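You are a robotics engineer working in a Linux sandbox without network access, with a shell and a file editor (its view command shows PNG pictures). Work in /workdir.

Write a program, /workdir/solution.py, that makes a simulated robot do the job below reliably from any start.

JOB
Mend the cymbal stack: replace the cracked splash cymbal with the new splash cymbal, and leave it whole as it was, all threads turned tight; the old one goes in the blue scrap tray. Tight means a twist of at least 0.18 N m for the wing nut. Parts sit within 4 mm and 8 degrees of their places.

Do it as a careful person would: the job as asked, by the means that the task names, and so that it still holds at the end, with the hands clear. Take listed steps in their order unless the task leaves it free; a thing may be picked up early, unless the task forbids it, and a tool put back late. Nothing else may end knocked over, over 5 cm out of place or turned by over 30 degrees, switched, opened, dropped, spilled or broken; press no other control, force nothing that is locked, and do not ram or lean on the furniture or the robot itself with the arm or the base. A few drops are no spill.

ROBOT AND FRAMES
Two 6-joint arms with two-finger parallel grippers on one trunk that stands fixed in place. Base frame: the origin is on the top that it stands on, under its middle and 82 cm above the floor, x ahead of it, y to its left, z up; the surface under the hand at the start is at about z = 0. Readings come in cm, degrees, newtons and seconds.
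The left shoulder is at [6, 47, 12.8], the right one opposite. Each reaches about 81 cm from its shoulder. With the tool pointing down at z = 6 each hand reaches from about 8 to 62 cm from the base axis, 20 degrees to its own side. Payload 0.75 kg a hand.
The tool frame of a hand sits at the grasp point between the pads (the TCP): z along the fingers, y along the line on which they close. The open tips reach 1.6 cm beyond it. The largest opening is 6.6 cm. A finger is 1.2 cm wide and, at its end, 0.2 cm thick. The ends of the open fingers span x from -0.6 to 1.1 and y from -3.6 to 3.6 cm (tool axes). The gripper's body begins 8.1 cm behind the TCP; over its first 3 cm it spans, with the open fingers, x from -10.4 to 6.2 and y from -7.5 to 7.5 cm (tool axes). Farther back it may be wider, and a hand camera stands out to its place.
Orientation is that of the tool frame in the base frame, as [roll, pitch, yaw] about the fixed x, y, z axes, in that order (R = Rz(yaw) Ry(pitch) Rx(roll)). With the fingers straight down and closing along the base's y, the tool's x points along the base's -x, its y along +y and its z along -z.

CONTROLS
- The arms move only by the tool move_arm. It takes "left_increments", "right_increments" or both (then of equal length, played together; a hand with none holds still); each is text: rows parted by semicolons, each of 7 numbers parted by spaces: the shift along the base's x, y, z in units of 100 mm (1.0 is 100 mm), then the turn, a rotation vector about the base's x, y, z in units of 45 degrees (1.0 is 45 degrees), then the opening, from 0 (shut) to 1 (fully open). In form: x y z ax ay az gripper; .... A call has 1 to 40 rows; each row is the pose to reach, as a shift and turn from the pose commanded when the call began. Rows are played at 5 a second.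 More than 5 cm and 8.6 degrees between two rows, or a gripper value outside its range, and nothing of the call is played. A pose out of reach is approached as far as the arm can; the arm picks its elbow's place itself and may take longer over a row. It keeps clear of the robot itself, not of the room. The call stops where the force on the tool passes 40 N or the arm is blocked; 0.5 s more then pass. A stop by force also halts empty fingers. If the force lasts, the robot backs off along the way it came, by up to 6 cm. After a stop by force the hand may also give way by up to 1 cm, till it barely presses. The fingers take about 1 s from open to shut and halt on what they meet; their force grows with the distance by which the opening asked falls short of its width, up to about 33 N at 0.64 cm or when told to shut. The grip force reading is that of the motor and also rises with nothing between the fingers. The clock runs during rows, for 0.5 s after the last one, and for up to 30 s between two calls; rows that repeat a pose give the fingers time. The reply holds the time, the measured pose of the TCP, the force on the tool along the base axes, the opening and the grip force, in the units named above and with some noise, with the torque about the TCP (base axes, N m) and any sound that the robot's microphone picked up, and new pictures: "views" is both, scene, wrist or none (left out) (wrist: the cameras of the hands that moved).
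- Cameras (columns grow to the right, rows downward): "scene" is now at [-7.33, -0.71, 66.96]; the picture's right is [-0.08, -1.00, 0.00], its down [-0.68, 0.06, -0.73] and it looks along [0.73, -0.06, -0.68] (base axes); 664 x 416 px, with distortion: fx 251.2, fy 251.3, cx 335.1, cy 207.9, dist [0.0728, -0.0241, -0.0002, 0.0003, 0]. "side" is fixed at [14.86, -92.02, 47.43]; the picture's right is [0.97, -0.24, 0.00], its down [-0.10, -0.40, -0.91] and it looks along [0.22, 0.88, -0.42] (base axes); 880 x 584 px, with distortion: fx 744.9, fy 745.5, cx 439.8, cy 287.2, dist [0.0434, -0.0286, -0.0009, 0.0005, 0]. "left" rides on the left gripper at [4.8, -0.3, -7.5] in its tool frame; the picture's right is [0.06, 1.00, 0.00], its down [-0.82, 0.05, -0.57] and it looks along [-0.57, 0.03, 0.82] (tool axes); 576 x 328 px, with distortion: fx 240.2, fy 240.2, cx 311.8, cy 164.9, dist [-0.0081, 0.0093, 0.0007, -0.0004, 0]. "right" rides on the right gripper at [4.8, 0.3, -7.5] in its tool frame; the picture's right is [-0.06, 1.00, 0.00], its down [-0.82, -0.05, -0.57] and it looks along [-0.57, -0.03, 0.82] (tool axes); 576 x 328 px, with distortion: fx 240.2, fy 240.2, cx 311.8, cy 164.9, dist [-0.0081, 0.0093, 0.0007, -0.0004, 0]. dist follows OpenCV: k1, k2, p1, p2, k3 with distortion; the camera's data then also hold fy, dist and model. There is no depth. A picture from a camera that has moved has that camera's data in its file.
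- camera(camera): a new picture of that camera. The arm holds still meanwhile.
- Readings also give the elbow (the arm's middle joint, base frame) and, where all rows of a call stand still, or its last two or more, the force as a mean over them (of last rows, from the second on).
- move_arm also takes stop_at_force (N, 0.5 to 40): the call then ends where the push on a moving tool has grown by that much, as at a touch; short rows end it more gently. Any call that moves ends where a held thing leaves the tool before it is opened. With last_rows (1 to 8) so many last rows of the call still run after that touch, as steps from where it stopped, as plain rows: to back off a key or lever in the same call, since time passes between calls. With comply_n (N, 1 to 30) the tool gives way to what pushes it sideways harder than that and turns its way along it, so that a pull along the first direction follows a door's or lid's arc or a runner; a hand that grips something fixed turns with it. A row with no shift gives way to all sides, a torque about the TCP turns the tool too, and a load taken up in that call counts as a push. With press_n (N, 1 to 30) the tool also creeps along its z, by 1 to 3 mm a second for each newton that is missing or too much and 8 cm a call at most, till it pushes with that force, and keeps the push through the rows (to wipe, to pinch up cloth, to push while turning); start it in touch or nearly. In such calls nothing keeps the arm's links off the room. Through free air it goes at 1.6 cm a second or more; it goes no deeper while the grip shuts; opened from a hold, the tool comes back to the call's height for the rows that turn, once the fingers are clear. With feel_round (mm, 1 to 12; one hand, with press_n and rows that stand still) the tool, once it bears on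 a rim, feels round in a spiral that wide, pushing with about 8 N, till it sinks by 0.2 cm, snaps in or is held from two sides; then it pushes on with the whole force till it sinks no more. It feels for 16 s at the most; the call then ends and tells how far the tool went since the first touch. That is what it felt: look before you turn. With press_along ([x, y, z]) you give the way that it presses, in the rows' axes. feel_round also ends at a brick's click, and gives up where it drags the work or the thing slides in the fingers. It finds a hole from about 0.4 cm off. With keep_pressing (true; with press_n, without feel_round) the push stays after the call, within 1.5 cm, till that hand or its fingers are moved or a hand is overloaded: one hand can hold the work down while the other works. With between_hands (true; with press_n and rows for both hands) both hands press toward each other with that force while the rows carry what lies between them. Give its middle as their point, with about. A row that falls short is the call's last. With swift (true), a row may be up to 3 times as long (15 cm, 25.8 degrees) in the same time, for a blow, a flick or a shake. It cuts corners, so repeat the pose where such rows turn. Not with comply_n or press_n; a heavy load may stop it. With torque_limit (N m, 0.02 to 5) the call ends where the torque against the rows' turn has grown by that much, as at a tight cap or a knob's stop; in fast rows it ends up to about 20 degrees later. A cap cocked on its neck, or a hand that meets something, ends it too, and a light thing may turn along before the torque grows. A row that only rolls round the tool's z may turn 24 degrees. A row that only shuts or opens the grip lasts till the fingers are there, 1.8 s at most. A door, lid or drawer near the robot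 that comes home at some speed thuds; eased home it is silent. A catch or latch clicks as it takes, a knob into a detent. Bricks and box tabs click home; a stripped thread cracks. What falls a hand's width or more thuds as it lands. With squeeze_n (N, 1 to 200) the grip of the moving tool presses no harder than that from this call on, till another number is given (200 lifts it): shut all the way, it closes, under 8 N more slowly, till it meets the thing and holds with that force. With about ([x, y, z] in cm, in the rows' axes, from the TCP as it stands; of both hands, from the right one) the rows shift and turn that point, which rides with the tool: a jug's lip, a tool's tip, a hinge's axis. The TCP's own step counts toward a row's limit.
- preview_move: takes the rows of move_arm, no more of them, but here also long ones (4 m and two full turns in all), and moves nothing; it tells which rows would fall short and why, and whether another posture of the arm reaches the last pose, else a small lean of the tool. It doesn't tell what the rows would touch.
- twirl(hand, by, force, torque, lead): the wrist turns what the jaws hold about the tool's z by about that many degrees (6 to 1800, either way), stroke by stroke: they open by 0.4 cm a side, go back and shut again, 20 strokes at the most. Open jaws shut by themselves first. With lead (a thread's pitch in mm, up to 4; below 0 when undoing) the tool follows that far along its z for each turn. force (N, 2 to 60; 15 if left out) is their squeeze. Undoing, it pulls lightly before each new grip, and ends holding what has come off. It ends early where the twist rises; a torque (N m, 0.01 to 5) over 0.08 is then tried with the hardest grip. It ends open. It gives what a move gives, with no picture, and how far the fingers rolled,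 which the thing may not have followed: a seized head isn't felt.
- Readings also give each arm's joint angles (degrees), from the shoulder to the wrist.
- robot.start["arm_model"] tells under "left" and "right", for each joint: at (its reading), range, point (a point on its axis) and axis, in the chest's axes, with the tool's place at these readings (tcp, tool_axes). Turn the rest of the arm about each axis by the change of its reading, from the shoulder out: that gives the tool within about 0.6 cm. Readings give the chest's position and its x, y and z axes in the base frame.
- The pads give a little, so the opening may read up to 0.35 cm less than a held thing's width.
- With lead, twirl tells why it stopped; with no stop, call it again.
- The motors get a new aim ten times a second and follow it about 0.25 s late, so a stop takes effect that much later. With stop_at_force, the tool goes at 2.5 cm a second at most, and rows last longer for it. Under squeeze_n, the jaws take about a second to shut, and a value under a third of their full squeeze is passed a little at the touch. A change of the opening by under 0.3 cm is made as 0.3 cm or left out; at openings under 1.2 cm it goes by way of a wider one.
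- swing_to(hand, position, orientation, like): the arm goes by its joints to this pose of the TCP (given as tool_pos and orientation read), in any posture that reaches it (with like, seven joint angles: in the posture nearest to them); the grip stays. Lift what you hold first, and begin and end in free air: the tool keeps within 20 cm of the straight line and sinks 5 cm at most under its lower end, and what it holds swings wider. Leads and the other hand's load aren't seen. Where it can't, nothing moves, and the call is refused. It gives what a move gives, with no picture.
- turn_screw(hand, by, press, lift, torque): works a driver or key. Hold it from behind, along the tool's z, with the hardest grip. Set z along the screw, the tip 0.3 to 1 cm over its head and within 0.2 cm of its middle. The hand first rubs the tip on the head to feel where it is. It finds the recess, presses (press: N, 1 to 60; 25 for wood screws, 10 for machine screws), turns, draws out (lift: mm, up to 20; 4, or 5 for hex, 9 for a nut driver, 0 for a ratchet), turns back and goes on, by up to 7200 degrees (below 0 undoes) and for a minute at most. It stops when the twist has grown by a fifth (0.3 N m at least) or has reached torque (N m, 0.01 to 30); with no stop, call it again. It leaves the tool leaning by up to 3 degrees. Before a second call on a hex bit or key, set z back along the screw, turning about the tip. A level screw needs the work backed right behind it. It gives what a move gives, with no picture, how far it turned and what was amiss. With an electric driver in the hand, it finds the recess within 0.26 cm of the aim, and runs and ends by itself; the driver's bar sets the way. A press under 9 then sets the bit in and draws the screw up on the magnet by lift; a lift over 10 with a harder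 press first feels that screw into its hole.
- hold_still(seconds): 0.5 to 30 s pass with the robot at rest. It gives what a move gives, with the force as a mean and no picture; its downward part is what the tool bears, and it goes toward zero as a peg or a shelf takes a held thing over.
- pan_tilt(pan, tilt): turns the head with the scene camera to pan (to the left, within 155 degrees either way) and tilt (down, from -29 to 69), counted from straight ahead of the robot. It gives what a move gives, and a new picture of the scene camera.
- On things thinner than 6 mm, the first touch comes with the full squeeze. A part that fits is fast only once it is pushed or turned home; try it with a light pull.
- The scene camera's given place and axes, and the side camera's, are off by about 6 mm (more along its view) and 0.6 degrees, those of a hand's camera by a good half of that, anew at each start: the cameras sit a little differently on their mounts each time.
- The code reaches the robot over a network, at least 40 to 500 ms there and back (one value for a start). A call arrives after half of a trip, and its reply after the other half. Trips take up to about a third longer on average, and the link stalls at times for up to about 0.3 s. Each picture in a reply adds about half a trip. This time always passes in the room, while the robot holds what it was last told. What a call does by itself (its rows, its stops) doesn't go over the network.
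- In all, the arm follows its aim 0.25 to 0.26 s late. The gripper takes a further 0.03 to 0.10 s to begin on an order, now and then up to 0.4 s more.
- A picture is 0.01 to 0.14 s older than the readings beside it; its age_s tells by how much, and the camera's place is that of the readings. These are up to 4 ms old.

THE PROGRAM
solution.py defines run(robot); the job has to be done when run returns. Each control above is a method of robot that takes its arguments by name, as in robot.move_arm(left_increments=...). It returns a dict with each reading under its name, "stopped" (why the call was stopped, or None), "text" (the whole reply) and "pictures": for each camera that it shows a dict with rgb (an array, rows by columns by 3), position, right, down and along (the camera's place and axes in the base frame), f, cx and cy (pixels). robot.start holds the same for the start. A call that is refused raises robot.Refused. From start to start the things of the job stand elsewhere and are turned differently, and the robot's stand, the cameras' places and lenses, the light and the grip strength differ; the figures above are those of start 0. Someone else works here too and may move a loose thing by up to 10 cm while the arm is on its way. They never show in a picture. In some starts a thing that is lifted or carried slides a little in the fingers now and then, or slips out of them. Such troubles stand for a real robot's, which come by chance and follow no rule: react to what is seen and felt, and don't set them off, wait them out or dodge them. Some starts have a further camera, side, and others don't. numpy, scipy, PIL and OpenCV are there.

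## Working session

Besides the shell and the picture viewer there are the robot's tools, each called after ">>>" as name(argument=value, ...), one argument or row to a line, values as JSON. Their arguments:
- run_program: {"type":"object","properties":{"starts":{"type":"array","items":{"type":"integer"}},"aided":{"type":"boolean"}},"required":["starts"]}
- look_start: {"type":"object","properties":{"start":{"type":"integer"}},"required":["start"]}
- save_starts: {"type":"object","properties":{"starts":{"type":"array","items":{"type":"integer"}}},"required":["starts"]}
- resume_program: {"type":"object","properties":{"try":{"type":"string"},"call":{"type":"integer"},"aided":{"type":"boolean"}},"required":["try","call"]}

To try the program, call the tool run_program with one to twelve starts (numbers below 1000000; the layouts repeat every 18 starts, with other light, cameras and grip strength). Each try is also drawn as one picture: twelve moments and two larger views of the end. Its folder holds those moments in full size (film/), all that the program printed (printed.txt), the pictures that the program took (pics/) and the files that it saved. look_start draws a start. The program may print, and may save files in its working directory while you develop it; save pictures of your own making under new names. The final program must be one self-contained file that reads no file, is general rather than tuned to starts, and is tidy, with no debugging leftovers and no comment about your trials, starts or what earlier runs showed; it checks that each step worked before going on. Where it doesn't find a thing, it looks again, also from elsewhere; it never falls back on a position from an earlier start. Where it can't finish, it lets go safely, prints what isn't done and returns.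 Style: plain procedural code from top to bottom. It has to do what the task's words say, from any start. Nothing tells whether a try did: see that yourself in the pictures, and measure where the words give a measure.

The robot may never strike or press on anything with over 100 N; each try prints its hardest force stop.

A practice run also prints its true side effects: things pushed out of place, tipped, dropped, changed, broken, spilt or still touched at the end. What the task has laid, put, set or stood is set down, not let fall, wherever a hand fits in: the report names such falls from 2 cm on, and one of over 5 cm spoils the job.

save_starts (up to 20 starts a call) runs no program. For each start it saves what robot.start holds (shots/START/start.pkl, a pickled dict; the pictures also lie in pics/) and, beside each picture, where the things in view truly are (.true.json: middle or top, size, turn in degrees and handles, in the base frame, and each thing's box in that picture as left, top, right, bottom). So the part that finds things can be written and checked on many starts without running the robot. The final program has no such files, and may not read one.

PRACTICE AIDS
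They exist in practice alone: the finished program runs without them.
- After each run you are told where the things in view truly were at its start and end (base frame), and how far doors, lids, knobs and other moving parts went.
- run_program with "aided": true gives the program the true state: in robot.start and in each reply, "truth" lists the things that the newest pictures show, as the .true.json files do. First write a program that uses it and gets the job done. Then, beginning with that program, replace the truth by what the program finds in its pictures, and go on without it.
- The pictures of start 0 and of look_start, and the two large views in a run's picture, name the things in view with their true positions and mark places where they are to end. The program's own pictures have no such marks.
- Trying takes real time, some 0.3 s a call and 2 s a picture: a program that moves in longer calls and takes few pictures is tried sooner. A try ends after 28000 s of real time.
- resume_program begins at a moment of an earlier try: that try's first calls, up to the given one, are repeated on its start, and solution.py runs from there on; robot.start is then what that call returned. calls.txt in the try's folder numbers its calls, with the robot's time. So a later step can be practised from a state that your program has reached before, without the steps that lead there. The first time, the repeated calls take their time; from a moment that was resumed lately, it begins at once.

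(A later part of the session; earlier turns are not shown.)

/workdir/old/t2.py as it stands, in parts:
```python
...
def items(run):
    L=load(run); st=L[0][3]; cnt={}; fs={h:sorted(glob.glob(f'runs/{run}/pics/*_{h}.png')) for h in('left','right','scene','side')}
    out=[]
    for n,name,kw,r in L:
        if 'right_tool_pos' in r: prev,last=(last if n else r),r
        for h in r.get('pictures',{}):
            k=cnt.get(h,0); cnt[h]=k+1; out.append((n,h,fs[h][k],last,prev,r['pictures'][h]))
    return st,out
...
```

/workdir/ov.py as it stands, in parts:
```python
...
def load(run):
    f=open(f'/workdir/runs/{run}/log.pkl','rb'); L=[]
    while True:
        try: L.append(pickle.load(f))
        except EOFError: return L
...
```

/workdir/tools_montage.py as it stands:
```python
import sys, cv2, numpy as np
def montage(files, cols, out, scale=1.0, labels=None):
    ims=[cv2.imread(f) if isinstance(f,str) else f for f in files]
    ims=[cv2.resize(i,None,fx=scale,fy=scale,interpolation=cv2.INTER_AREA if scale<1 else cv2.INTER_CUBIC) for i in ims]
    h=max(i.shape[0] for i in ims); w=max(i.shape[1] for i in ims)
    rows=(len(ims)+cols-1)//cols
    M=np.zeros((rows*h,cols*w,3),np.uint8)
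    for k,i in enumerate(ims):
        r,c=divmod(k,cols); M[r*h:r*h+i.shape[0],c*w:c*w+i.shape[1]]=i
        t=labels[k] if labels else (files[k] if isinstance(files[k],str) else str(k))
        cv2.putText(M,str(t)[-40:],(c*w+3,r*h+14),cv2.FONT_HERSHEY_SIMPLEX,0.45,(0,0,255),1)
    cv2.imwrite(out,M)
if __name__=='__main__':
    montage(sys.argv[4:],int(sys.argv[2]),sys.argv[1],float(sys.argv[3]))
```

```bash
cd /workdir && cat src/f_find.py src/h_nut.py xb.py devtrace.py x6.py
```

```text
# ------------------------------------------------------------------------- finding the parts again

def fit_part(cell, view, part, guesses, spread, pivot=None, shape=None, search=True):
    """The pose near one of these at which the part lies on the picture's edges, and how well it does."""
    fits = []
    for searching, pose in product((False, True) if search else (False,), guesses):
        middle = carry(pose, UP * part.height / 2) if pivot is None else pivot
        for stage in (searching, False):
            outline = unhidden(cell, view, outline_of(view, shape or part, pose), but=part)
            fit = fit_outline(view, outline, spread, middle, stage)
            pose = fit.pose = fit.motion @ pose
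        fit.good = fit.share > (0.7 if part.is_cymbal else 0.5) and fit.count > 40
        fit.good &= part is not cell.felt or redness(view, carry(pose, UP * 1.6)) > 0.1
        fits.append(fit)
        if fit.good and fit.share > 0.93:
            break
    fit = max(fits, key=lambda fit: (fit.good, fit.share))
    trace("fit", part.name, carry(inverse(cell.board), fit.pose[:3, 3]), rotation_vector(fit.pose), share=fit.share, n=fit.count, miss=fit.miss)  #dev
    return fit


def redness(view, points):
    red, green, blue = np.moveaxis(sample(cv2.blur(view.shade, (5, 5)), project(view, points)), -1, 0)
    return (red - 2 * green + blue) / (red + 0.02)


def see_again(cell, view, part, shift=0.4, lean=2.0, guesses=None):
    """Corrects the pose of a resting part from a picture. Tells whether the part is there."""
    spread = spread_of(shift, shift, 0.2, lean, lean, 10 if part is cell.nut else 0.01)
    fit = fit_part(cell, view, part, guesses or [part.pose], spread)
    note(cell, "again", view, part, fit.pose)  #dev
    if fit.good:
        part.pose, part.last_place = fit.pose, fit.pose[:3, 3]
    return fit.good


def see_held(cell, arm):
    """Measures how the part sits in the fingers: a cymbal from the head, the others from the hand."""
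    part = arm.held
    view = look(cell, "scene" if part.is_cymbal else arm.name)
    tool = true_tool(arm)
    pivot, pose = carry(tool, UP * 0.6), tool @ part.in_hand
    fits = []
    for wide in (1, 3):
        sizes = (0.3, 0.1, 0.3, 2.0, 2.0, 1.0) if part.is_cymbal else (0.15, 0.03, 0.15, 0.7, 3.0, 1.0)
        spread = spread_of(*np.multiply(sizes, wide), axes=tool[:3, :3])
        shape = squashed(part, 0.92) if part is cell.felt else part
        fits.append(fit_part(cell, view, part, [pose], spread, pivot, shape))
        if fits[-1].share > 0.8:
            break
    fit = max(fits, key=lambda fit: fit.share)
    if part is cell.felt:
        fits = [fit_part(cell, view, part, [fit.pose], spread, pivot, squashed(part, share), search=False)
                for share in np.arange(0.83, 1.0, 0.02)]
        fit = min(fits, key=lambda fit: fit.miss)
    note(cell, "held", view, part, fit.pose)  #dev
    trace("held change", change_of(inverse(tool) @ fit.pose @ inverse(part.in_hand), part.in_hand[:3, 3]))  #dev
    if fit.good:
        part.in_hand = inverse(tool) @ fit.pose
    return fit.good


def resting_axes(cell, part):
    """The ways in which the part may lie on a flat top, each with the height of its origin."""
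    if part is cell.nut:
        return [(rotation(UP * spin), 0.0) for spin in range(0, 180, 15)]
    return [(np.eye(3), 0.0)]


def poses_on_rod(cell, part):
    spins = range(0, 180, 30) if part is cell.nut else [0]
    return [on_board(cell, 0, 0, part.seat + rise) @ turning(UP * spin) for spin in spins for rise in (0, 0.7)]


def search_view(cell, view, part, around, reach):
    """Tries the part's outline at all places near this one and fits it at the likeliest."""
    field = edge_directions(view, 2.0)
    tile = np.array(list(product(np.arange(-3, 3, 0.3), np.arange(-3, 3, 0.3), [0.0])))
    steps = np.arange(-round(reach / 6), round(reach / 6) + 1) * 6
    guesses = []
    for middle in np.array(list(product(steps + around[0], steps + around[1], [0.0]))):
        places = middle + tile
        places[:, 2] = floor_under(cell, places)
        places = places[in_sight(view, places + UP)]
        if part is cell.felt and len(places):
            places = places[redness(view, places + UP * 1.6) > 0.1]
        for axes, height in resting_axes(cell, part) if len(places) else []:
            outline = outline_of(view, part, pose_of(places.mean(axis=0) + UP * height, axes)) - places.mean(axis=0)
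            outline = outline[::1 + len(outline) // 70]
            scores = agreement(field, *pixels_and_normals(view, outline + places[:, None, None])) / len(outline)
            guesses.append((scores.max(), pose_of(places[scores.argmax()] + UP * height, axes)))
    guesses.sort(key=lambda guess: -guess[0])
    trace("guesses", [(round(float(g[0]), 2), carry(inverse(cell.board), g[1][:3, 3]).round(1).tolist()) for g in guesses[:4]])  #dev
    return bool(guesses) and see_again(cell, view, part, 0.25, 1.0, [pose for score, pose in guesses[:4]])


def look_from(cell, arm, target, distance, turns=(0, 30, -30, 60, -60)):
    """A picture of the target by this hand's camera, or None if the hand cannot get there."""
    outward = azimuth_of(target - arm.points[0])
    for turn, pitch, roll in product(turns, (65, 80, 50, 35), (0, 180)):
        pose = aimed_at(target, tool_axes(outward + turn, pitch, roll), distance, 25)
        angles = angles_for(arm, pose)
        if angles is not None and clearance(cell, arm, angles) > 3:
            travel(cell, arm, pose)
            return look(cell, arm.name)
    return None


def find_part(cell, part):
    """Looks for a part that is not where it was: on the rod, near its last place, then all over."""
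    part.pose = None
    free = [arm for arm in cell.arms.values() if not arm.held]
    around = part.last_place * [1, 1, 0] + UP
    for arm in free:
        set_fingers(cell, arm, 1.0)
    stations = [(around, 28, (0, 30, -30)), (around, 30, (50, 70)), (around, 30, (-50, -70))]
    stations += [(on_board(cell, x, y, 1)[:3, 3], 32, (0, 30, -30)) for x in (-14, 4) for y in (0, -22, 22)]
    for target, distance, turns in stations:
        arm = min(free, key=lambda arm: np.linalg.norm(target - arm.points[0]))
        view = look_from(cell, arm, target, distance, turns)
        if view is None:
            continue
        if np.linalg.norm(carry(inverse(cell.board), around)[:2]) < 3:
            if see_again(cell, view, part, 0.15, 4, poses_on_rod(cell, part)) and on_rod(cell, part):
                return
            part.pose = None
        if search_view(cell, view, part, target, 18):
            return
    raise Unfinished(f"the {part.name} was not found again")


def see_tray(cell):
    """Corrects the tray's pose from the head's picture. Tells how far it had moved, or None."""
    view = look(cell, "scene")
    for shift, turn in ((0.4, 1.5), (4, 10)):
        outline = unhidden(cell, view, tray_outline(cell))
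        fit = fit_outline(view, outline, spread_of(shift, shift, 0.05, 0.1, 0.1, turn), cell.tray[:3, 3])
        trace("tray", change_of(fit.motion, cell.tray[:3, 3]), share=fit.share, n=fit.count)  #dev
        if fit.share > 0.65 and fit.count > 20:
            before, cell.tray = cell.tray, fit.motion @ cell.tray
            return np.linalg.norm(cell.tray[:3, 3] - before[:3, 3])
    return None


# ------------------------------------------------------------------------------- turning the nut

def nut_arm(cell):
    return min(cell.arms.values(), key=lambda arm: np.linalg.norm(cell.board[:3, 3] - arm.points[0]))


def wing_grip(cell, arm, direction):
    """The upright pose on the wings' ends that leaves the last joint most travel in this direction."""
    azimuth = azimuth_of(cell.nut.pose[:3, 0])
    place = on_board(cell, 0, 0, cell.nut.pose[2, 3] + 2.2)[:3, 3]
    for pose in (pose_of(place, tool_axes(azimuth + turn, 90, 0)) for turn in (0, 180)):
        angles = angles_for(arm, pose)
        if angles is not None and -115 <= angles[5] * direction < 70:
            return pose
    raise Unfinished("the wing nut is out of reach")


def see_nut_on_rod(cell, arm):
    """Brings the open hand over the nut and measures how high it is and how its wings stand."""
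    nut = cell.nut
    travel(cell, arm, backed(wing_grip(cell, arm, 1), 5), 1.0)
    if not see_again(cell, look(cell, arm.name), nut, 0.1, 1.0, [nut.pose] + poses_on_rod(cell, nut)):
        nut.pose = None
    if not on_rod(cell, nut):
        raise Missed("the wing nut is not seen on the rod")


def grip_wings(cell, arm, direction):
    pose = wing_grip(cell, arm, direction)
    roll(cell, arm, angles_for(arm, pose)[5] - arm.angles[5], 20)
    if np.linalg.norm(true_tool(arm)[:3, 3] - pose[:3, 3]) > 0.6:
        glide(cell, arm, pose, step=0.6)
    settle(cell, arm, pose, (0.1, 0.1, 0.25))
    set_fingers(cell, arm, 0.0, squeeze_n=cell.nut.squeeze)
    if not 4.8 < arm.width < 5.5:
        leave_nut(cell, arm)
        raise Missed("the fingers missed the nut's wings")


def turn_nut(cell, arm, angle, step=15.0, **options):
    """Turns the gripped nut, clockwise from above, and keeps track of its pose."""
    before = arm.angles[5]
    stopped = roll(cell, arm, angle, step, **options)
    turned = arm.angles[5] - before
    height = cell.nut.pose[2, 3] - THREAD_PITCH * turned / 360
    cell.nut.pose = pose_of(on_board(cell, 0, 0, height)[:3, 3], rotation(UP * azimuth_of(true_tool(arm)[:3, 0])))
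    trace("turn", turned, height, carry(inverse(cell.board), true_tool(arm)[:3, 3]), arm.width, cell.reply[arm.name + "_ft_torque"], stopped)  #dev
    return stopped


def leave_nut(cell, arm):
    set_fingers(cell, arm, 1.0)
    glide(cell, arm, shifted(true_tool(arm), UP * 5), step=0.7)


def nut_is_free(cell, arm):
    """Pulls lightly at the gripped nut and lowers it again."""
    tool, command = true_tool(arm), arm.command
    glide(cell, arm, shifted(tool, UP * 0.7), step=0.2)
    rise = true_tool(arm)[2, 3] - tool[2, 3]
    trace("pull", rise)  #dev
    send_rows(cell, arm, in_rows(arm, arm.command, command, 0.25) + [command], 0.0)
    return rise > 0.45


def unscrew_nut(cell):
    arm = nut_arm(cell)
    see_nut_on_rod(cell, arm)
    for stroke in range(40):
        grip_wings(cell, arm, -1)
        turn_nut(cell, arm, -90 - arm.angles[5])
        if cell.nut.pose[2, 3] > NUT_SEAT + THREAD_LENGTH - 0.1 and nut_is_free(cell, arm):
            cell.nut.pose[2, 3] = NUT_SEAT + THREAD_LENGTH
            return leave_nut(cell, arm)
        set_fingers(cell, arm, 1.0)
    leave_nut(cell, arm)
    raise Missed("the wing nut does not come loose")




def begin(robot):
    robot=Logged(robot)
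    cell = SimpleNamespace(robot=robot, arms={name: set_up_arm(robot.start, name) for name in HANDS})
    take_readings(cell, robot.start)
    for arm in cell.arms.values():
        get_in_step(cell, arm)
        play(cell, arm, in_rows(arm, arm.angles, angles_for(arm, rest_pose(arm))))
    view=find_board(cell)
    trace('board',cell.board[:3,3],azimuth_of(cell.board[:3,0]),cell.head_error[:3,3],rotation_vector(cell.head_error))
    for arm in cell.arms.values():
        learn_arm(cell,arm)
        trace('errors',arm.errors)
        travel(cell,arm,rest_pose(arm))
    checkpoint(cell,'learnt')
    return cell
import pickle, copy, numpy as np, cv2
np.set_printoptions(precision=2,suppress=True,linewidth=200)
__all__=['trace','Logged','truth_of','snap','dump']
STATE={'n':0,'f':None,'t':0,'truth':{},'k':0}
def fmt(v):
    if isinstance(v,np.ndarray): return np.array2string(v.astype(float),precision=2,suppress_small=True,max_line_width=400).replace('\n','')
    if isinstance(v,(float,np.floating)): return f'{v:.2f}'
    return str(v)
def trace(*a,**k):
    if STATE['f'] is None: STATE['f']=open('trace.txt','w')
    print(STATE['n'],f"t{STATE['t']:.0f}",*[fmt(v) for v in a],*[f'{n}={fmt(v)}' for n,v in k.items()],file=STATE['f'],flush=True)
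def truth_of(name): return STATE['truth'].get(name)
def dump(tag,obj):
    pickle.dump(obj,open(f"d_{STATE['n']:04d}_{tag}.pkl",'wb'))
def snap(tag,view,pixels=None):
    im=(np.clip(view.shade,0,1)[:,:,::-1]*255).astype(np.uint8); im=cv2.resize(im,None,fx=2,fy=2,interpolation=cv2.INTER_CUBIC)
    if pixels is not None:
        for u,v in np.reshape(pixels,(-1,2)):
            if abs(u)<3000 and abs(v)<3000: cv2.circle(im,(int(round(2*u+.5)),int(round(2*v+.5))),1,(255,0,255),-1)
    STATE['k']+=1; cv2.imwrite(f"s_{STATE['n']:04d}_{STATE['k']}_{tag}.jpg",im)
class Logged:
    def __init__(s,robot):
        s._r=robot; s.start=robot.start; s.Refused=robot.Refused
        s._f=open('log.pkl','wb'); s._dump('start',{},robot.start)
    def _dump(s,name,kw,r):
        d={k:v for k,v in r.items() if k!='pictures'}
        d['pictures']={c:{a:b for a,b in p.items() if a!='rgb'} for c,p in r.get('pictures',{}).items()}
        STATE['t']=r.get('time_s',STATE['t'])
        if r.get('pictures'):
            for t in r.get('truth') or []: STATE['truth'][t['name']]=t
        if r.get('stopped'): trace('STOPPED',name,r['stopped'])
        extra=[l for l in r['text'].splitlines() if not l.startswith(('left_','right_','chest','head','time_s','taken','left joints allow','right joints allow'))]
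        if extra and not r.get('stopped'): trace('TEXT',name,' | '.join(extra)[:400])
        pickle.dump((STATE['n'],name,kw,d),s._f); s._f.flush()
    def __getattr__(s,name):
        def call(**kw):
            STATE['n']+=1
            r=getattr(s._r,name)(**kw); s._dump(name,kw,r); return r
        return call
__all__+=['checkpoint','restore']
def checkpoint(cell,tag):
    d={k:v for k,v in vars(cell).items() if k not in('robot','reply')}
    pickle.dump((STATE['n'],d),open(f"c_{tag}.pkl",'wb')); trace('CHECKPOINT',tag)
def restore(robot,run,tag):
    from types import SimpleNamespace
    n,d=pickle.load(open(f"/workdir/runs/{run}/c_{tag}.pkl",'rb')); STATE['n']=n
    return SimpleNamespace(robot=Logged(robot),reply=robot.start,**d)
__all__+=['note']
NAMES={'wing nut':'wing nut','red felt':'thick felt','bell cymbal':'bell cymbal','cracked splash':'cracked splash cymbal','new splash':'new splash cymbal'}
def note(cell,tag,view,part,pose):
    t=STATE['truth'].get(NAMES[part.name]); st=STATE['truth'].get('cymbal stand')
    if 'S' not in STATE and st: STATE['S']=np.array([*st['centre'][:2],0])
    if t and 'S' in STATE:
        true=np.array(t['centre'])-STATE['S']
        est=None if pose is None else pose[:3,3]+pose[:3,2]*(part.height/2+.02)-cell.board[:3,3]
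        trace('NOTE',tag,part.name,'true',true,'tilt',t.get('tilt'),'yaw',t.get('yaw'),'err',None if est is None else est-true)
    v=dict(vars(view)); v['shade']=(v['shade']*255).round().astype(np.uint8); del v['light']
    STATE['k']+=1
    pickle.dump((v,part.name,pose,t,cell.board),open(f"n_{STATE['n']:04d}_{STATE['k']}_{tag}.pkl",'wb'))
def run(robot):
    cell=restore(robot,'024_start4','nuton'); take_readings(cell,robot.start)
    arm=cell.arms['right']
    see_again(cell,look(cell,'scene'),cell.bell,.2,4)
    nudge_level(cell,arm,cell.bell)
    checkpoint(cell,'level'); see_nut_on_rod(cell,arm)
    for k in range(11):
        grip_wings(cell,arm,1)
        if turn_nut(cell,arm,90-arm.angles[5],15,torque_limit=.15): break
        set_fingers(cell,arm,1.0)
    for k in range(4):
        grip_wings(cell,arm,1)
        checkpoint(cell,f'in{k}')
        note(cell,'stroke',look(cell,arm.name),cell.nut,cell.nut.pose)
        T=0; step=10
        while arm.angles[5]<88 and T<.45:
            send_rows(cell,arm,[arm.command+[0,0,0,0,0,step*f] for f in(.5,1,1,1,1)],0); T=cell.reply['right_ft_torque'][2]
            trace('step',arm.command[5],arm.angles[5],T,arm.width)
            if T>.15: step=2
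        turn_nut(cell,arm,.01)
        set_fingers(cell,arm,1.0)
        if T>=.45: break
    leave_nut(cell,arm); see_nut_on_rod(cell,arm)
```

```bash
cd /workdir && cat src/g_handle.py; cat ov.py build.py
```

```text
# ------------------------------------------------------------------------ taking and setting down

def plan_of(poses, room=9.0, **details):
    return SimpleNamespace(poses=poses, room=room, **details)


def best_plan(cell, arm, plans, enough=2.5):
    """The first of these plans whose tool poses all leave enough room, else the roomiest."""
    best = plan_of([], 0.6)
    for plan in plans:
        path = []
        for pose in plan.poses:
            angles = angles_for(arm, pose) if plan.room > best.room else None
            if angles is None or (path and np.abs(angles - path[-1]).max() > 60):
                break
            plan.room = min(plan.room, clearance(cell, arm, angles, fingers=False))
            path.append(angles)
        if len(path) == len(plan.poses) and plan.room > best.room:
            best = plan
        if best.room >= enough:
            break
    trace("plan", arm.name, {k: v for k, v in vars(best).items() if np.isscalar(v)})  #dev
    if not best.poses:
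        raise Missed(f"the {arm.name} arm has no room for the next move")
    return best


def azimuths(arm, place, step=15, first=0):
    """All headings of the hand, from the one straight out from the shoulder."""
    outward = azimuth_of(place - arm.points[0]) + first
    return [outward + turn for turn in sorted(range(-180, 180, step), key=abs)]


def backed(pose, distance):
    return pose @ pose_of((0, 0, -distance))


def held_at(part, place, azimuth, tilt=0.0):
    """The tool pose that holds the part's entry at this place, its far side tilted down."""
    x, z = part.in_hand[0, :3], part.in_hand[2, :3]
    ahead = z if abs(z[2]) < 0.95 else -x
    axes = rotation(heading(azimuth + 90) * tilt) @ rotation(UP * (azimuth - azimuth_of(ahead)))
    return pose_of(place - axes[:, 2] * part.entry, axes) @ inverse(part.in_hand)


def take_hold(cell, arm, part, in_hand, widths):
    """Shuts the fingers, and checks by their opening that the part is between them."""
    opening = arm.opening
    set_fingers(cell, arm, 0.0, rows=4, squeeze_n=200 if part.is_cymbal else part.squeeze)
    trace("shut", part.name, arm.width, cell.reply[arm.name + "_gripper_force"])  #dev
    if not widths[0] < arm.width < widths[1]:
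        set_fingers(cell, arm, opening)
        return False
    arm.held, part.pose, part.in_hand, part.gripped_width = part, None, in_hand, arm.width
    return True


def finger_room(cell, part, poses, opening):
    points = np.vstack([carry(pose, finger_points(6.6 * opening, side)) for pose in poses for side in (1, -1)])
    if (points[:, 2] - floor_under(cell, points)).min() < 0.15:
        return 0.0
    return 9.0 if on_rod(cell, part) and not part.is_cymbal else 3 * things_gap(cell, points, but=part)


def small_grips(cell, arm, part):
    """Ways to grip the felt by its side, or the nut by its wings' ends or by one wing's faces."""
    place = part.pose[:3, 3]
    if part is cell.felt:
        spins = [azimuth - azimuth_of(part.pose[:3, 0]) for azimuth in azimuths(arm, place, 20)]
        ways = [(spin, (0, 0, 1.5), 0, pitch, 0.9, (2.3, 3.6)) for pitch in (60, 75, 45, 90) for spin in spins]
    else:
        pitches = (90, 75, 60, 48)
        ways = [(spin, (0, 0, 1.8), 0, pitch, 0.5, (4.8, 5.5)) for pitch in pitches for spin in (0, 180)]
        ways += [(spin, (0, -2.0, 1.9), 90, pitch, 0.8, (0.25, 0.7)) for pitch in pitches for spin in (0, 180)]
    for margin, roll, (spin, middle, azimuth, pitch, back, widths) in product((1.6, 0.8), (0, 180), ways):
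        pose = part.pose @ turning(UP * spin) @ backed(pose_of(middle, tool_axes(azimuth, pitch, roll)), back)
        away = shifted(pose, UP * (ROD_TOP + 2.5 - place[2])) if on_rod(cell, part) else backed(shifted(pose, UP), 5)
        opening = min(1.0, (widths[1] + margin) / 6.6)
        room = min(2 * margin, finger_room(cell, part, [pose, backed(pose, 2), backed(pose, 4)], opening))
        yield plan_of([backed(pose, 5), pose, away], room, spin=spin, pitch=pitch, opening=opening, widths=widths)


def pick_small(cell, arm, part):
    plan = best_plan(cell, arm, small_grips(cell, arm, part))
    expected = part.pose
    travel(cell, arm, plan.poses[0], plan.opening)
    if not see_again(cell, look(cell, arm.name), part):
        part.pose = None
        raise Missed(f"the {part.name} is not where it was")
    if np.linalg.norm(part.pose[:3, 3] - expected[:3, 3]) > 0.8:
        raise Missed(f"the {part.name} has moved")
    hover, grip, away = (part.pose @ inverse(expected) @ pose for pose in plan.poses)
    from_rod = on_rod(cell, part)
    glide(cell, arm, backed(grip, 2.5), grip, step=0.6)
    settle(cell, arm, grip, (0.12, 0.12, 0.2))
    set_fingers(cell, arm, min(plan.opening, (plan.widths[1] + 0.4) / 6.6))
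    in_hand = inverse(true_tool(arm)) @ part.pose @ turning(UP * plan.spin)
    if not take_hold(cell, arm, part, shifted(in_hand, [0, -in_hand[1, 3], 0]), plan.widths):
        glide(cell, arm, hover)
        raise Missed(f"the fingers missed the {part.name}")
    tool = true_tool(arm)
    if from_rod:
        glide(cell, arm, shifted(tool, UP * (away[2, 3] - tool[2, 3])), step=0.3)
    else:
        glide(cell, arm, shifted(tool, UP), away, step=0.5)
    see_held(cell, arm)


def park(cell, arm):
    """Stands the nut or the felt on the mat in front of the stack."""
    part = arm.held
    spots = [(-13, 1), (-13, -7), (-13, 6)] if part is cell.felt else [(-13, -7), (-13, 6.5), (-13, 1)]
    plans = []
    for spot in spots:
        place = on_board(cell, *spot, MAT_TOP)[:3, 3]
        room = things_gap(cell, part.hull + place)
        for azimuth in azimuths(arm, place):
            pose = held_at(part, place, azimuth)
            plans.append(plan_of([shifted(pose, UP * 4), pose, backed(pose, 5)], place=place, azimuth=azimuth,
                                 room=min(2 * room, finger_room(cell, part, [shifted(pose, UP * 0.3)], 1.0))))
    plan = best_plan(cell, arm, plans)
    travel(cell, arm, plan.poses[0])
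    see_held(cell, arm)
    pose = held_at(part, plan.place, plan.azimuth)
    glide(cell, arm, shifted(pose, UP * 0.5))
    settle(cell, arm, shifted(pose, UP * 0.5), (0.3, 0.3, 0.2))
    glide(cell, arm, shifted(pose, -UP * 0.15), step=0.2)
    release_small(cell, arm, MAT_TOP)


def release_small(cell, arm, height):
    part, tool = arm.held, true_tool(arm)
    pose = tool @ part.in_hand
    let_go(arm, pose_of([*pose[:2, 3], height], rotation(UP * azimuth_of(pose[:3, 0]))))
    set_fingers(cell, arm, 1.0)
    glide(cell, arm, backed(tool, 5), step=0.7)
    if not see_again(cell, look(cell, arm.name), part):
        part.pose = None
        raise Missed(f"the {part.name} did not stay where it was set")


# A cymbal is pinched by its rim, one finger under it. It is tipped for this, so that the hand
# stays above the table.

TIP = 20.0
PINCH_WIDTHS = (0.07, 0.45)


def pinch_on(part, azimuth, roll):
    """The tool's pose in the frame of a cymbal that it pinches."""
    axes = tool_axes(azimuth, -part.slope, roll)
    return pose_of(-part.radius * heading(azimuth) + axes[:, 2] * 0.6, axes)


def lower_tip_at(tip, azimuth, pitch, roll):
    """The pose of the open hand whose lower fingertip is at this place."""
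    axes = tool_axes(azimuth, pitch, roll)
    return pose_of(tip - axes @ [0, -3.3 * np.sign(axes[2, 1]), 1.6], axes)


def scoop_poses(part, pose, azimuth, pitch, roll):
    """The open hand's way to having its lower fingertip under the rim of a resting cymbal."""
    ahead = unit(heading(azimuth) - pose[:3, 2] * (heading(azimuth) @ pose[:3, 2]))
    tip = pose[:3, 3] + ahead * (2.0 - part.radius) - UP * (0.45 + 2.0 * np.tan(np.radians(pitch)))
    under = lower_tip_at(tip, azimuth, pitch, roll)
    return [shifted(under, UP * 4 - 3 * heading(azimuth)), shifted(under, -3 * heading(azimuth)), under]


def cymbal_grips(cell, arm, part, first):
    entry = carry(part.pose, UP * part.entry)
    lift = ROD_TOP + 3 - entry[2] if on_rod(cell, part) else 7
    for azimuth, pitch, roll in product(first, (18, 26), (90, -90)):
        tipping = turning(heading(azimuth + 90) * TIP, entry + 1.5 * heading(azimuth))
        pinch = tipping @ pose_of(entry - UP * part.entry) @ pinch_on(part, azimuth, roll)
        poses = scoop_poses(part, part.pose, azimuth, pitch, roll) + [pinch, shifted(pinch, UP * lift)]
        yield plan_of(poses, azimuth=azimuth, pitch=pitch, roll=roll)


def pick_cymbal(cell, arm, part):
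    headings = [-arm.side * (90 + turn) for turn in sorted(range(-60, 61, 10), key=abs)]
    plan = best_plan(cell, arm, cymbal_grips(cell, arm, part, headings))
    travel(cell, arm, plan.poses[0], 1.0)
    if not see_again(cell, look(cell, arm.name), part, 0.2, 3.0) and not see_again(cell, look(cell, "scene"), part, 0.2, 3.0):
        part.pose = None
        raise Missed(f"the {part.name} is not where it was")
    plan = next(other for other in cymbal_grips(cell, arm, part, [plan.azimuth])
                if (other.pitch, other.roll) == (plan.pitch, plan.roll))
    hover, before, under, pinch, lifted = plan.poses
    glide(cell, arm, before)
    settle(cell, arm, before, (0.2, 0.2, 0.15))
    glide(cell, arm, under, step=0.5)
    glide(cell, arm, pinch, opening=0.4, step=0.4)
    if not take_hold(cell, arm, part, inverse(pinch_on(part, plan.azimuth, plan.roll)), PINCH_WIDTHS):
        glide(cell, arm, under, before, hover, opening=1.0, step=0.5)
        raise Missed(f"the fingers missed the {part.name}")
    part.roll = plan.roll
    glide(cell, arm, lifted, step=0.3)


def pick(cell, arm, part):
    """Sees to it that this hand holds the part."""
    if arm.held is part:
        return
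    if part.pose is None:
        find_part(cell, part)
    (pick_cymbal if part.is_cymbal else pick_small)(cell, arm, part)


def thread_onto_rod(cell, arm, over_rod):
    """Lowers the held part's hole over the rod's end, feeling round for it if it catches there."""
    part = arm.held
    glide(cell, arm, over_rod(ROD_TOP + 1.3), step=0.6)
    see_held(cell, arm)
    glide(cell, arm, over_rod(ROD_TOP + 0.4), step=0.25)
    settle(cell, arm, over_rod(ROD_TOP + 0.4), (0.07, 0.07, 0.25), carry(part.in_hand, UP * part.entry))
    in_hand, pressing = part.in_hand, over_rod(ROD_TOP - 1.0)
    glide(cell, arm, pressing, step=0.2)
    for radius in (0.25, 0.4, 0.55, None):
        see_held(cell, arm)
        trace("entry", entry_of(cell, part), arm.force)  #dev
        if entry_of(cell, part)[2] < ROD_TOP - 0.5:
            return np.linalg.norm(entry_of(cell, part)[:2]) < 0.6
        if radius:
            glide(cell, arm, *(shifted(pressing, radius * heading(turn)) for turn in range(0, 400, 45)), pressing, step=0.2)
    part.in_hand = in_hand
    return False


def put_on_rod(cell, arm, height):
    """Slides the held part down the rod until it rests at this height, and lets go of it."""
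    part = arm.held
    tilt, seat = TIP if part.is_cymbal else 0.0, on_board(cell, 0, 0, height)
    lowest = height + part.entry + (0.4 if part.is_cymbal else -0.1)

    def over_rod(level, azimuth):
        return held_at(part, on_board(cell, 0, 0, level)[:3, 3], azimuth, tilt)

    def leaving(azimuth):
        if part.is_cymbal:
            return scoop_poses(part, seat, azimuth, 14, part.roll)[::-1]
        return [backed(over_rod(lowest, azimuth), 5)]

    plan = best_plan(cell, arm, (plan_of([over_rod(ROD_TOP + 3, azimuth), over_rod(lowest, azimuth)] + leaving(azimuth),
                                         azimuth=azimuth) for azimuth in azimuths(arm, seat[:3, 3], 10)))
    travel(cell, arm, plan.poses[0])
    if not thread_onto_rod(cell, arm, lambda level: over_rod(level, plan.azimuth)):
        glide(cell, arm, over_rod(ROD_TOP + 3, plan.azimuth), step=0.4)
        raise Missed(f"the {part.name} did not go over the rod")
    glide(cell, arm, over_rod(lowest, plan.azimuth), step=0.25)
    trace("lowest", entry_of(cell, part), arm.force)  #dev
    if part.is_cymbal:
        let_go(arm, seat)
        set_fingers(cell, arm, 0.5)
        under, before, hover = leaving(plan.azimuth)
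        glide(cell, arm, under, opening=1.0, step=0.3)
        glide(cell, arm, before, hover, step=0.6)
        if not see_again(cell, look(cell, arm.name), part, 0.2, 4.0) and not see_again(cell, look(cell, "scene"), part, 0.2, 4.0):
            part.pose = None
    else:
        release_small(cell, arm, height)
    if not on_rod(cell, part):
        raise Missed(f"the {part.name} is not on the rod")


def nudge_level(cell, arm, part):
    """A cymbal lies askew while its hole hangs on the rod's sleeve: a push at its low side frees it."""
    for attempt in range(5):
        lean = part.pose[:3, 2]
        if angle_between(lean, UP) < 2.5:
            return
        low = unit(lean * [1, 1, 0])
        rim = on_board(cell, 0, 0, part.pose[2, 3] - part.radius * (lean @ low))[:3, 3] + low * part.radius
        plans = []
        for pitch, azimuth in product((70, 55, 85), azimuths(arm, rim)):
            axes = tool_axes(azimuth, pitch, 0)
            fingers = np.vstack([finger_points(0, 1), finger_points(0, -1)]) @ axes.T
            fingers -= UP * (fingers[:, 2].min() + 0.6)
            pose = pose_of(rim + fingers[0] - axes @ FINGER[0] - low * (fingers[fingers[:, 2] < 0.4] @ low).min(), axes)
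            poses = [shifted(pose, low + UP * 4), shifted(pose, low), shifted(pose, -low * (0.55 + 0.15 * attempt))]
            plans.append(plan_of(poses, finger_room(cell, part, poses, 0.0)))
        above, beside, pushing = best_plan(cell, arm, plans).poses
        travel(cell, arm, above, 0.0)
        glide(cell, arm, beside, step=0.6)
        glide(cell, arm, pushing, pushing, beside, step=0.15)
        glide(cell, arm, above)
        if not see_again(cell, look(cell, "scene"), part, 0.2, 3.0, [on_board(cell, 0, 0, part.seat), part.pose]):
            break
    raise Missed(f"the {part.name} does not lie level")


def stand_by(cell, arm):
    """Takes the hand, with what it holds, out of the other hand's way."""
    if not arm.held:
        return travel(cell, arm, rest_pose(arm), 1.0)
    places = [np.array([x, y * arm.side, z]) for z in (24, 28) for y in (32, 26) for x in (30, 34)]
    plans = (plan_of([held_at(arm.held, place, azimuth, 35)]) for place in places for azimuth in azimuths(arm, place)[:3])
    return travel(cell, arm, best_plan(cell, arm, plans, 3).poses[0])


def hand_over(cell, giver):
    """Passes the cymbal to the other hand, which pinches the opposite side of its rim."""
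    part, taker = giver.held, other_arm(cell, giver)
    stand_by(cell, taker)
    plans = []
    for x, z, turn in product((30, 34, 38), (24, 28), (80, 70, 60)):
        place, azimuth = np.array([x, 0, z]), turn * giver.side
        pinch = pose_of(place - UP * part.entry) @ pinch_on(part, azimuth, 90)
        if all(angles is not None and clearance(cell, taker, angles, fingers=False) > 2.5
               for angles in (angles_for(taker, pinch), angles_for(taker, backed(pinch, 6)))):
            plans.append(plan_of([held_at(part, place, -azimuth)], azimuth=azimuth))
    plan = best_plan(cell, giver, plans)
    travel(cell, giver, plan.poses[0])
    see_held(cell, giver)
    pose = pose_now(cell, part)
    grip = pinch_on(part, plan.azimuth, 90)
    pinch = pose_of(pose[:3, 3], axes_from(pose[:3, 2], heading(0))) @ grip
    travel(cell, taker, backed(pinch, 6), 1.0)
    glide(cell, taker, pinch)
    settle(cell, taker, pinch, (0.2, 0.2, 0.15))
    if giver.held is not part or not take_hold(cell, taker, part, inverse(grip), PINCH_WIDTHS):
        glide(cell, taker, backed(pinch, 6))
        raise Missed(f"the {taker.name} hand did not get hold of the {part.name}")
    giver.held, part.roll = None, 90
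    set_fingers(cell, giver, 1.0)
    glide(cell, giver, backed(true_tool(giver), 6))


def tray_plans(cell, part):
    """The far rim is set on the tray's floor and the near rim is let down on the lower finger.

    That finger then stands up and leaves toward a corner, where the rim cannot follow it.
    """
    floor = carry(cell.tray, UP * TRAY_FLOOR)
    for azimuth in (110, 100, 120, 90, 130, 80, 70, 60):
        ahead = heading(azimuth)
        far = floor + ahead * 10.5
        down = held_at(part, far, azimuth, 21)
        rim = carry(down @ part.in_hand, part.hull[:18])
        down = shifted(down, far - rim[rim[:, 2].argmin()] + cross(UP, ahead) * (cross(UP, ahead) @ (rim[rim[:, 2].argmin()] - rim.mean(axis=0))))
        corner = max((carry(cell.tray, (x, y, TRAY_FLOOR)) for x in (-9.2, 9.2) for y in (-9.2, 9.2)), key=lambda corner: -corner @ ahead)
        tips = [(far - ahead * 17.3 + UP * 4.1, 24), (far - ahead * 18.2 + UP * 2.0, 45), (far - ahead * 19 + UP * 1.2, 62),
                (corner + UP * 1.1, 70), (corner + UP * 7, 70)]
        yield plan_of([shifted(down, UP * 6), shifted(down, UP * 0.7), down]
                      + [lower_tip_at(tip, azimuth, pitch, part.roll) for tip, pitch in tips], azimuth=azimuth)


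def lay_in_tray(cell, arm):
    part = arm.held
    see_held(cell, arm)
    see_tray(cell)
    plan = best_plan(cell, arm, tray_plans(cell, part))
    travel(cell, arm, plan.poses[0])
    see_held(cell, arm)
    moved = see_tray(cell)
    if moved is None or moved > 1.5:
        stand_by(cell, arm)
        raise Missed("the scrap tray is not where it was")
    plan = next(other for other in tray_plans(cell, part) if other.azimuth == plan.azimuth)
    glide(cell, arm, plan.poses[1])
    settle(cell, arm, plan.poses[1], (0.2, 0.2, 0.2))
    glide(cell, arm, plan.poses[2], step=0.2)
    let_go(arm, cell.tray @ pose_of(UP * TRAY_FLOOR))
    set_fingers(cell, arm, 0.4)
    for pose in plan.poses[3:]:
        glide(cell, arm, pose, opening=1.0, step=0.5)
        note(cell, "tray", look(cell, arm.name), part, None)  #dev
    stand_by(cell, arm)
    if not see_again(cell, look(cell, "scene"), part, 1.0, 2.0) or not in_tray(cell, part):
        raise Missed(f"the {part.name} does not lie flat in the tray")


import sys,pickle,glob,numpy as np,cv2
sys.path.insert(0,'/workdir')
from tools_montage import montage
import solution as S
from solution import *
from types import SimpleNamespace
np.set_printoptions(precision=2,suppress=True,linewidth=200)
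def cell_of(run,tag):
    n,d=pickle.load(open(f'/workdir/runs/{run}/c_{tag}.pkl','rb')); return SimpleNamespace(**d)
def views(run,tag): return [pickle.load(open(f,'rb')) for f in sorted(glob.glob(f'/workdir/runs/{run}/d_*_{tag}.pkl'))]
def crop(view,centre,radius,pts=(),size=460,gamma=.8,colors=((255,0,255),(0,255,0),(255,255,0),(0,0,255))):
    c=project(view,np.asarray(centre,float)); r=radius*view.focal[0]/carry(inverse(view.pose),centre)[2]
    k=size/(2*r); M=np.array([[k,0,size/2-k*c[0]],[0,k,size/2-k*c[1]]])
    im=cv2.warpAffine((np.clip(view.shade,0,1)**gamma*255).astype(np.uint8)[:,:,::-1].copy(),M,(size,size),flags=cv2.INTER_CUBIC)
    for i,P in enumerate(pts):
        P=np.asarray(P); P=P[:,0] if P.ndim==3 else P
        if len(P)==0: continue
        for u,v in project(view,P)*k+M[:,2]:
            if abs(u)<5000 and abs(v)<5000: cv2.circle(im,(int(round(u)),int(round(v))),1,colors[i%len(colors)],-1)
    return im
def sheet(ims,cols,out='/workdir/v/m.png'):
    h=max(i.shape[0] for i in ims); w=max(i.shape[1] for i in ims)
    rows=-(-len(ims)//cols); M=np.zeros((rows*h,cols*w,3),np.uint8)
    for i,im in enumerate(ims): M[i//cols*h:i//cols*h+im.shape[0],i%cols*w:i%cols*w+im.shape[1]]=im
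    cv2.imwrite(out,M)
def triangulate(vs,pixels):
    A=np.zeros((3,3));b=np.zeros(3)
    for v,p in zip(vs,pixels):
        d=ray_through(v,p); P=np.eye(3)-np.outer(d,d); A+=P; b+=P@v.pose[:3,3]
    return np.linalg.solve(A,b)
def uncrop(view,centre,radius,px,size=460):
    c=project(view,np.asarray(centre,float)); r=radius*view.focal[0]/carry(inverse(view.pose),centre)[2]
    return c+(np.asarray(px,float)%size-size/2)*2*r/size
def load(run):
    f=open(f'/workdir/runs/{run}/log.pkl','rb'); L=[]
    while True:
        try: L.append(pickle.load(f))
        except EOFError: return L
def noted(f):
    v,name,pose,t,board=pickle.load(open(f,'rb')); v=SimpleNamespace(**v); v.shade=v.shade.astype(np.float32)/255; v.light=v.shade**2.2
    return v,name,pose,t,board
def show_notes(files,cols=4,size=340,whole=False):
    c=SimpleNamespace(); set_up_parts(c); ims=[]
    for f in files:
        v,name,pose,t,board=noted(f); part=next(p for p in c.parts if p.name==name)
        if pose is None or whole:
            im=(np.clip(v.shade,0,1)**.8*255).astype(np.uint8)[:,:,::-1].copy()
            if pose is not None:
                for u,w in project(v,outline_of(v,part,pose)[:,0]): cv2.circle(im,(int(u),int(w)),1,(255,0,255),-1)
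            im=cv2.resize(im,(size,size*im.shape[0]//im.shape[1]),interpolation=cv2.INTER_AREA)
        else: im=crop(v,carry(pose,UP*part.height/2),part.radius*1.45,[outline_of(v,part,pose)],size)
        cv2.putText(im,'/'.join(f.split('/')[-2:])[4:-4],(3,12),0,.42,(255,255,255),1); ims.append(im)
    sheet(ims,cols)
"""build.py job.py [final]: joins src/a..y and the given run part into solution.py"""
import sys, glob, re
parts=[open(f).read() for f in sorted(glob.glob('/workdir/src/[a-y]_*.py'))]+[open(sys.argv[1]).read()]
text=''.join(parts)
if len(sys.argv)>2:
    text=''.join(l for l in text.splitlines(True) if not l.rstrip().endswith('#dev'))
else:
    text=text.replace('import numpy as np\n','import numpy as np\nimport sys; sys.path.insert(0,"/workdir")\nfrom devtrace import *\n',1)
open('/workdir/solution.py' if len(sys.argv)<4 else sys.argv[3],'w').write(text)
```

```bash
cd /workdir && ls runs/027_start4 | head -50 && grep -v NOTE runs/027_start4/trace.txt | tail -75 | cut -c1-220
```

```text
c_in0.pkl
c_in1.pkl
c_in2.pkl
c_in3.pkl
c_level.pkl
calls.txt
film
film.png
log.pkl
n_0431_1_again.pkl
n_0436_2_again.pkl
n_0441_3_again.pkl
n_0443_4_again.pkl
n_0505_5_stroke.pkl
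n_0529_6_stroke.pkl
n_0552_7_stroke.pkl
n_0575_8_stroke.pkl
n_0605_9_again.pkl
pics
printed.txt
solution.py
trace.txt
517 t1081 step 30.00 29.40 0.07 5.11
518 t1083 step 40.00 39.50 0.03 5.11
519 t1084 step 50.00 49.70 0.05 5.11
520 t1086 step 60.00 59.50 0.04 5.11
521 t1088 step 70.00 69.60 0.05 5.11
522 t1089 step 80.00 79.50 0.04 5.11
523 t1091 step 90.00 89.50 0.08 5.11
524 t1092 turn 0.00 10.84 [ 0.04 -0.06 13.16] 5.11 [-0.19, 0.01, 0.04] None
528 t1099 CHECKPOINT in1
530 t1100 step -80.62 -81.00 0.06 5.11
531 t1102 step -70.62 -71.10 0.08 5.11
532 t1104 step -60.62 -61.00 0.04 5.11
533 t1105 step -50.62 -51.00 0.10 5.11
534 t1107 step -40.62 -40.90 0.09 5.11
535 t1108 step -30.62 -31.00 0.07 5.11
536 t1110 step -20.62 -20.90 0.07 5.11
537 t1112 step -10.62 -10.90 0.02 5.11
538 t1113 step -0.62 -0.90 0.08 5.11
539 t1115 step 9.38 9.00 0.02 5.11
540 t1116 step 19.38 19.10 0.03 5.11
541 t1118 step 29.38 29.10 0.06 5.11
542 t1120 step 39.38 38.90 0.11 5.11
543 t1121 step 49.38 49.00 0.05 5.11
544 t1123 step 59.38 59.00 0.04 5.11
545 t1124 step 69.38 69.10 0.04 5.11
546 t1126 step 79.38 79.10 0.06 5.11
547 t1128 step 89.38 89.20 0.08 5.11
548 t1129 turn 0.00 10.84 [-0.13  0.04 13.08] 5.11 [-0.4, 0.19, 0.12] None
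551 t1134 CHECKPOINT in2
553 t1136 step -80.96 -81.40 0.06 5.11
554 t1138 step -70.96 -71.60 0.06 5.11
555 t1139 step -60.96 -61.40 0.04 5.11
556 t1141 step -50.96 -51.80 0.04 5.11
557 t1142 step -40.96 -41.50 0.07 5.11
558 t1144 step -30.96 -31.50 0.03 5.11
559 t1146 step -20.96 -21.50 0.06 5.11
560 t1147 step -10.96 -11.50 0.04 5.11
561 t1149 step -0.96 -1.60 0.12 5.11
562 t1150 step 9.04 8.40 0.05 5.11
563 t1152 step 19.04 18.40 0.08 5.11
564 t1154 step 29.04 28.50 0.05 5.11
565 t1155 step 39.04 38.60 0.06 5.11
566 t1157 step 49.04 48.50 0.08 5.11
567 t1158 step 59.04 58.60 0.09 5.11
568 t1160 step 69.04 68.70 0.04 5.11
569 t1162 step 79.04 78.80 0.01 5.11
570 t1163 step 89.04 88.60 0.03 5.11
571 t1164 turn 0.00 10.84 [-0.08  0.01 13.1 ] 5.11 [-0.14, 0.07, 0.0] None
574 t1170 CHECKPOINT in3
576 t1172 step -81.43 -82.00 0.02 5.11
577 t1173 step -71.43 -72.00 0.04 5.11
578 t1175 step -61.43 -62.00 0.08 5.11
579 t1176 step -51.43 -51.90 0.00 5.11
580 t1178 step -41.43 -41.80 0.10 5.11
581 t1180 step -31.43 -31.90 0.07 5.11
582 t1181 step -21.43 -21.80 0.06 5.11
583 t1183 step -11.43 -11.80 0.11 5.11
584 t1184 step -1.43 -2.70 0.19 5.11
585 t1186 step 0.57 0.10 0.08 5.11
586 t1188 step 2.57 2.20 0.05 5.11
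587 t1189 step 4.57 4.00 0.07 5.11
588 t1191 step 6.57 5.70 0.16 5.11
589 t1192 step 8.57 8.10 0.10 5.11
590 t1194 step 10.57 10.00 0.06 5.11
591 t1196 step 12.57 12.10 0.09 5.11
592 t1197 step 14.57 13.90 0.06 5.11
593 t1199 step 16.57 15.90 0.09 5.11
594 t1200 step 18.57 18.00 0.11 5.11
595 t1202 step 20.57 19.90 0.06 5.11
596 t1204 step 22.57 22.00 0.07 5.11
597 t1205 step 24.57 23.10 0.21 5.11
598 t1207 step 26.57 24.10 0.37 5.11
599 t1208 step 28.57 25.80 0.46 5.12
600 t1209 turn 0.10 10.84 [-0.05 -0.01 13.05] 5.12 [0.15, 0.11, 0.41] None
605 t1215 fit wing nut [ 0.04  0.02 11.16] [   0.68    0.08 -139.7 ] share=0.73 n=135 miss=0.44
```

```bash
cd /workdir && python -c "
from ov import *
L=load('027_start4')
for n,name,kw,d in L[::-1]:
    if d.get('truth'):
        for t in d['truth']: print(t)
        break
for n,name,kw,d in L:
    if 594<n<602: print(n,name,d['right_ft_torque'],d['right_joint angles'][-1], d['text'][-300:].replace('\n',' | '))
"; grep -n "turn\|STOP" runs/026_start4/trace.txt | cut -c1-260 | tail -12; grep -n "turn\|STOP" runs/027_start4/trace.txt | cut -c1-200 | head -14
```

```text
{'name': 'new splash cymbal', 'centre': [28.5, 0.1, 7.2], 'size': [20.0, 20.0, 2.3], 'yaw': -50.0, 'tilt': 0, 'foot_top_z': [6.0, 8.3]}
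{'name': 'bell cymbal', 'centre': [28.5, 0.1, 10.0], 'size': [14.0, 14.0, 1.9], 'yaw': -103.0, 'tilt': 0, 'foot_top_z': [9.0, 10.9]}
{'name': 'wing nut', 'centre': [28.4, 0.1, 12.3], 'size': [5.2, 3.2, 2.8], 'yaw': -51.0, 'tilt': 0, 'foot_top_z': [10.9, 13.7]}
{'name': 'cracked splash cymbal', 'centre': [25.2, -23.5, 2.4], 'size': [20.0, 20.0, 2.3], 'yaw': -69.0, 'tilt': 0, 'foot_top_z': [1.2, 3.5]}
{'name': 'scrap', 'top': [25.8, -24.8, 1.2], 'size': [22.9, 22.9], 'yaw': -90.0}
{'name': 'cymbal stand', 'centre': [28.4, 0.1, 6.9], 'size': [13.2, 13.2, 12.2], 'yaw': -90.0, 'tilt': 0, 'foot_top_z': [0.8, 13.0]}
{'name': 'cymbal board', 'centre': [25.8, -0.5, 3.8], 'size': [74.0, 28.0, 7.5], 'yaw': -90.0, 'tilt': 0, 'foot_top_z': [0.0, 7.5]}
{'name': 'cymbal leaflet', 'centre': [52.8, 3.2, 13.3], 'size': [42.0, 19.3, 26.5], 'yaw': -92.0, 'tilt': 0, 'foot_top_z': [0.0, 26.5]}
{'name': 'blue scrap tray', 'centre': [25.8, -24.8, 2.2], 'size': [23.5, 23.5, 2.8], 'yaw': -90.0, 'tilt': 0, 'foot_top_z': [0.8, 3.6]}
595 move_arm [-0.41, -0.03, 0.06] 19.9 force: 17.6 | right_joint angles: [62.6, 32.9, 0.0, 59.4, 4.5, 87.0, 19.9] | right_elbow: [15.79, -28.08, 34.7] | right joints allow a turn about the tool's z of: [150.0, -190.0] | chest position: [0.02, -0.0, 12.81] | chest axes: [[1.0, 0.0, 0.0], [0.0, 1.0, 0.0], [0.0, 0.0, 1.0]] | head pan, tilt: [0.1, 54.9]
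596 move_arm [-0.42, -0.01, 0.07] 22.0 _force: 17.5 | right_joint angles: [62.6, 32.9, 0.0, 59.4, 4.5, 86.9, 22.0] | right_elbow: [15.81, -28.1, 34.8] | right joints allow a turn about the tool's z of: [150.0, -190.0] | chest position: [0.02, -0.0, 12.81] | chest axes: [[1.0, 0.0, 0.0], [0.0, 1.0, 0.0], [0.0, 0.0, 1.0]] | head pan, tilt: [0.1, 54.9]
597 move_arm [-0.22, -0.04, 0.21] 23.1 _force: 17.6 | right_joint angles: [62.6, 33.0, 0.0, 59.3, 4.5, 87.1, 23.1] | right_elbow: [15.79, -28.1, 34.7] | right joints allow a turn about the tool's z of: [150.0, -200.0] | chest position: [0.02, -0.0, 12.81] | chest axes: [[1.0, 0.0, 0.0], [0.0, 1.0, 0.0], [0.0, 0.0, 1.0]] | head pan, tilt: [0.1, 54.9]
598 move_arm [0.34, 0.03, 0.37] 24.1 _force: 17.2 | right_joint angles: [62.6, 33.0, 0.0, 59.3, 4.5, 87.1, 24.1] | right_elbow: [15.79, -28.1, 34.7] | right joints allow a turn about the tool's z of: [140.0, -200.0] | chest position: [0.02, -0.0, 12.81] | chest axes: [[1.0, 0.0, 0.0], [0.0, 1.0, 0.0], [0.0, 0.0, 1.0]] | head pan, tilt: [0.1, 54.9]
599 move_arm [0.11, 0.09, 0.46] 25.8 _force: 17.3 | right_joint angles: [62.6, 33.0, 0.0, 59.2, 4.5, 87.1, 25.8] | right_elbow: [15.79, -28.1, 34.7] | right joints allow a turn about the tool's z of: [140.0, -200.0] | chest position: [0.02, -0.0, 12.81] | chest axes: [[1.0, 0.0, 0.0], [0.0, 1.0, 0.0], [0.0, 0.0, 1.0]] | head pan, tilt: [0.1, 54.9]
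600 move_arm [0.15, 0.11, 0.41] 25.9 _force: 17.5 | right_joint angles: [62.6, 33.0, 0.0, 59.2, 4.5, 87.1, 25.9] | right_elbow: [15.79, -28.1, 34.7] | right joints allow a turn about the tool's z of: [140.0, -200.0] | chest position: [0.02, -0.0, 12.81] | chest axes: [[1.0, 0.0, 0.0], [0.0, 1.0, 0.0], [0.0, 0.0, 1.0]] | head pan, tilt: [0.1, 54.9]
601 move_arm [-0.18, 0.01, 0.04] 28.5 r_force: 0.1 | right_joint angles: [62.6, 33.0, 0.0, 59.5, 4.6, 86.7, 28.5] | right_elbow: [15.79, -28.1, 34.7] | right joints allow a turn about the tool's z of: [140.0, -200.0] | chest position: [0.02, -0.0, 12.81] | chest axes: [[1.0, 0.0, 0.0], [0.0, 1.0, 0.0], [0.0, 0.0, 1.0]] | head pan, tilt: [0.1, 54.9]
12:448 t946 turn 181.80 11.47 [-0.02  0.05 14.15] 5.11 [0.18, -0.17, 0.01] None
13:453 t957 turn 179.60 11.40 [-0.06  0.02 13.49] 5.11 [-0.12, 0.17, 0.06] None
14:457 t966 turn 180.20 11.34 [ 0.09 -0.07 13.66] 5.11 [-0.22, 0.02, 0.04] None
15:463 t978 turn 180.10 11.28 [-0.06  0.   13.72] 5.11 [-0.02, -0.09, 0.05] None
16:469 t990 turn 179.90 11.22 [-0.06 -0.01 13.34] 5.11 [-0.26, 0.1, 0.08] None
17:475 t1001 turn 180.20 11.15 [-0.13  0.04 13.32] 5.11 [-0.38, 0.16, 0.09] None
18:482 t1015 turn 180.80 11.09 [-0.02 -0.02 13.34] 5.11 [0.2, -0.01, 0.0] None
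19:486 t1024 turn 180.50 11.03 [ 0.08 -0.09 13.44] 5.11 [0.25, -0.12, 0.0] None
20:491 t1034 turn 179.20 10.97 [-0.11  0.02 13.25] 5.11 [-0.32, 0.12, 0.08] None
21:497 t1046 turn 180.50 10.90 [-0.02 -0.03 13.21] 5.11 [-0.14, -0.01, 0.05] None
22:501 t1056 turn 179.90 10.84 [ 0.05 -0.06 13.2 ] 5.11 [-0.1, -0.08, 0.04] None
43:524 t1092 turn 0.00 10.84 [ 0.04 -0.06 13.16] 5.11 [-0.19, 0.01, 0.04] None
64:548 t1129 turn 0.00 10.84 [-0.13  0.04 13.08] 5.11 [-0.4, 0.19, 0.12] None
85:571 t1164 turn 0.00 10.84 [-0.08  0.01 13.1 ] 5.11 [-0.14, 0.07, 0.0] None
```

```bash
cd /workdir && ls runs | tail -5; grep -n "turn\|STOP" runs/025_start4/trace.txt | cut -c1-300 | tail -8; python -c "
from ov import *
L=load('025_start4')
for n,name,kw,d in L:
    if d.get('stopped'): print(n,name,{k:(v if k!='right_increments' else v[:60]) for k,v in kw.items()},d['text'][:900])
"
```

```text
023_start4
024_start4
025_start4
026_start4
027_start4
```

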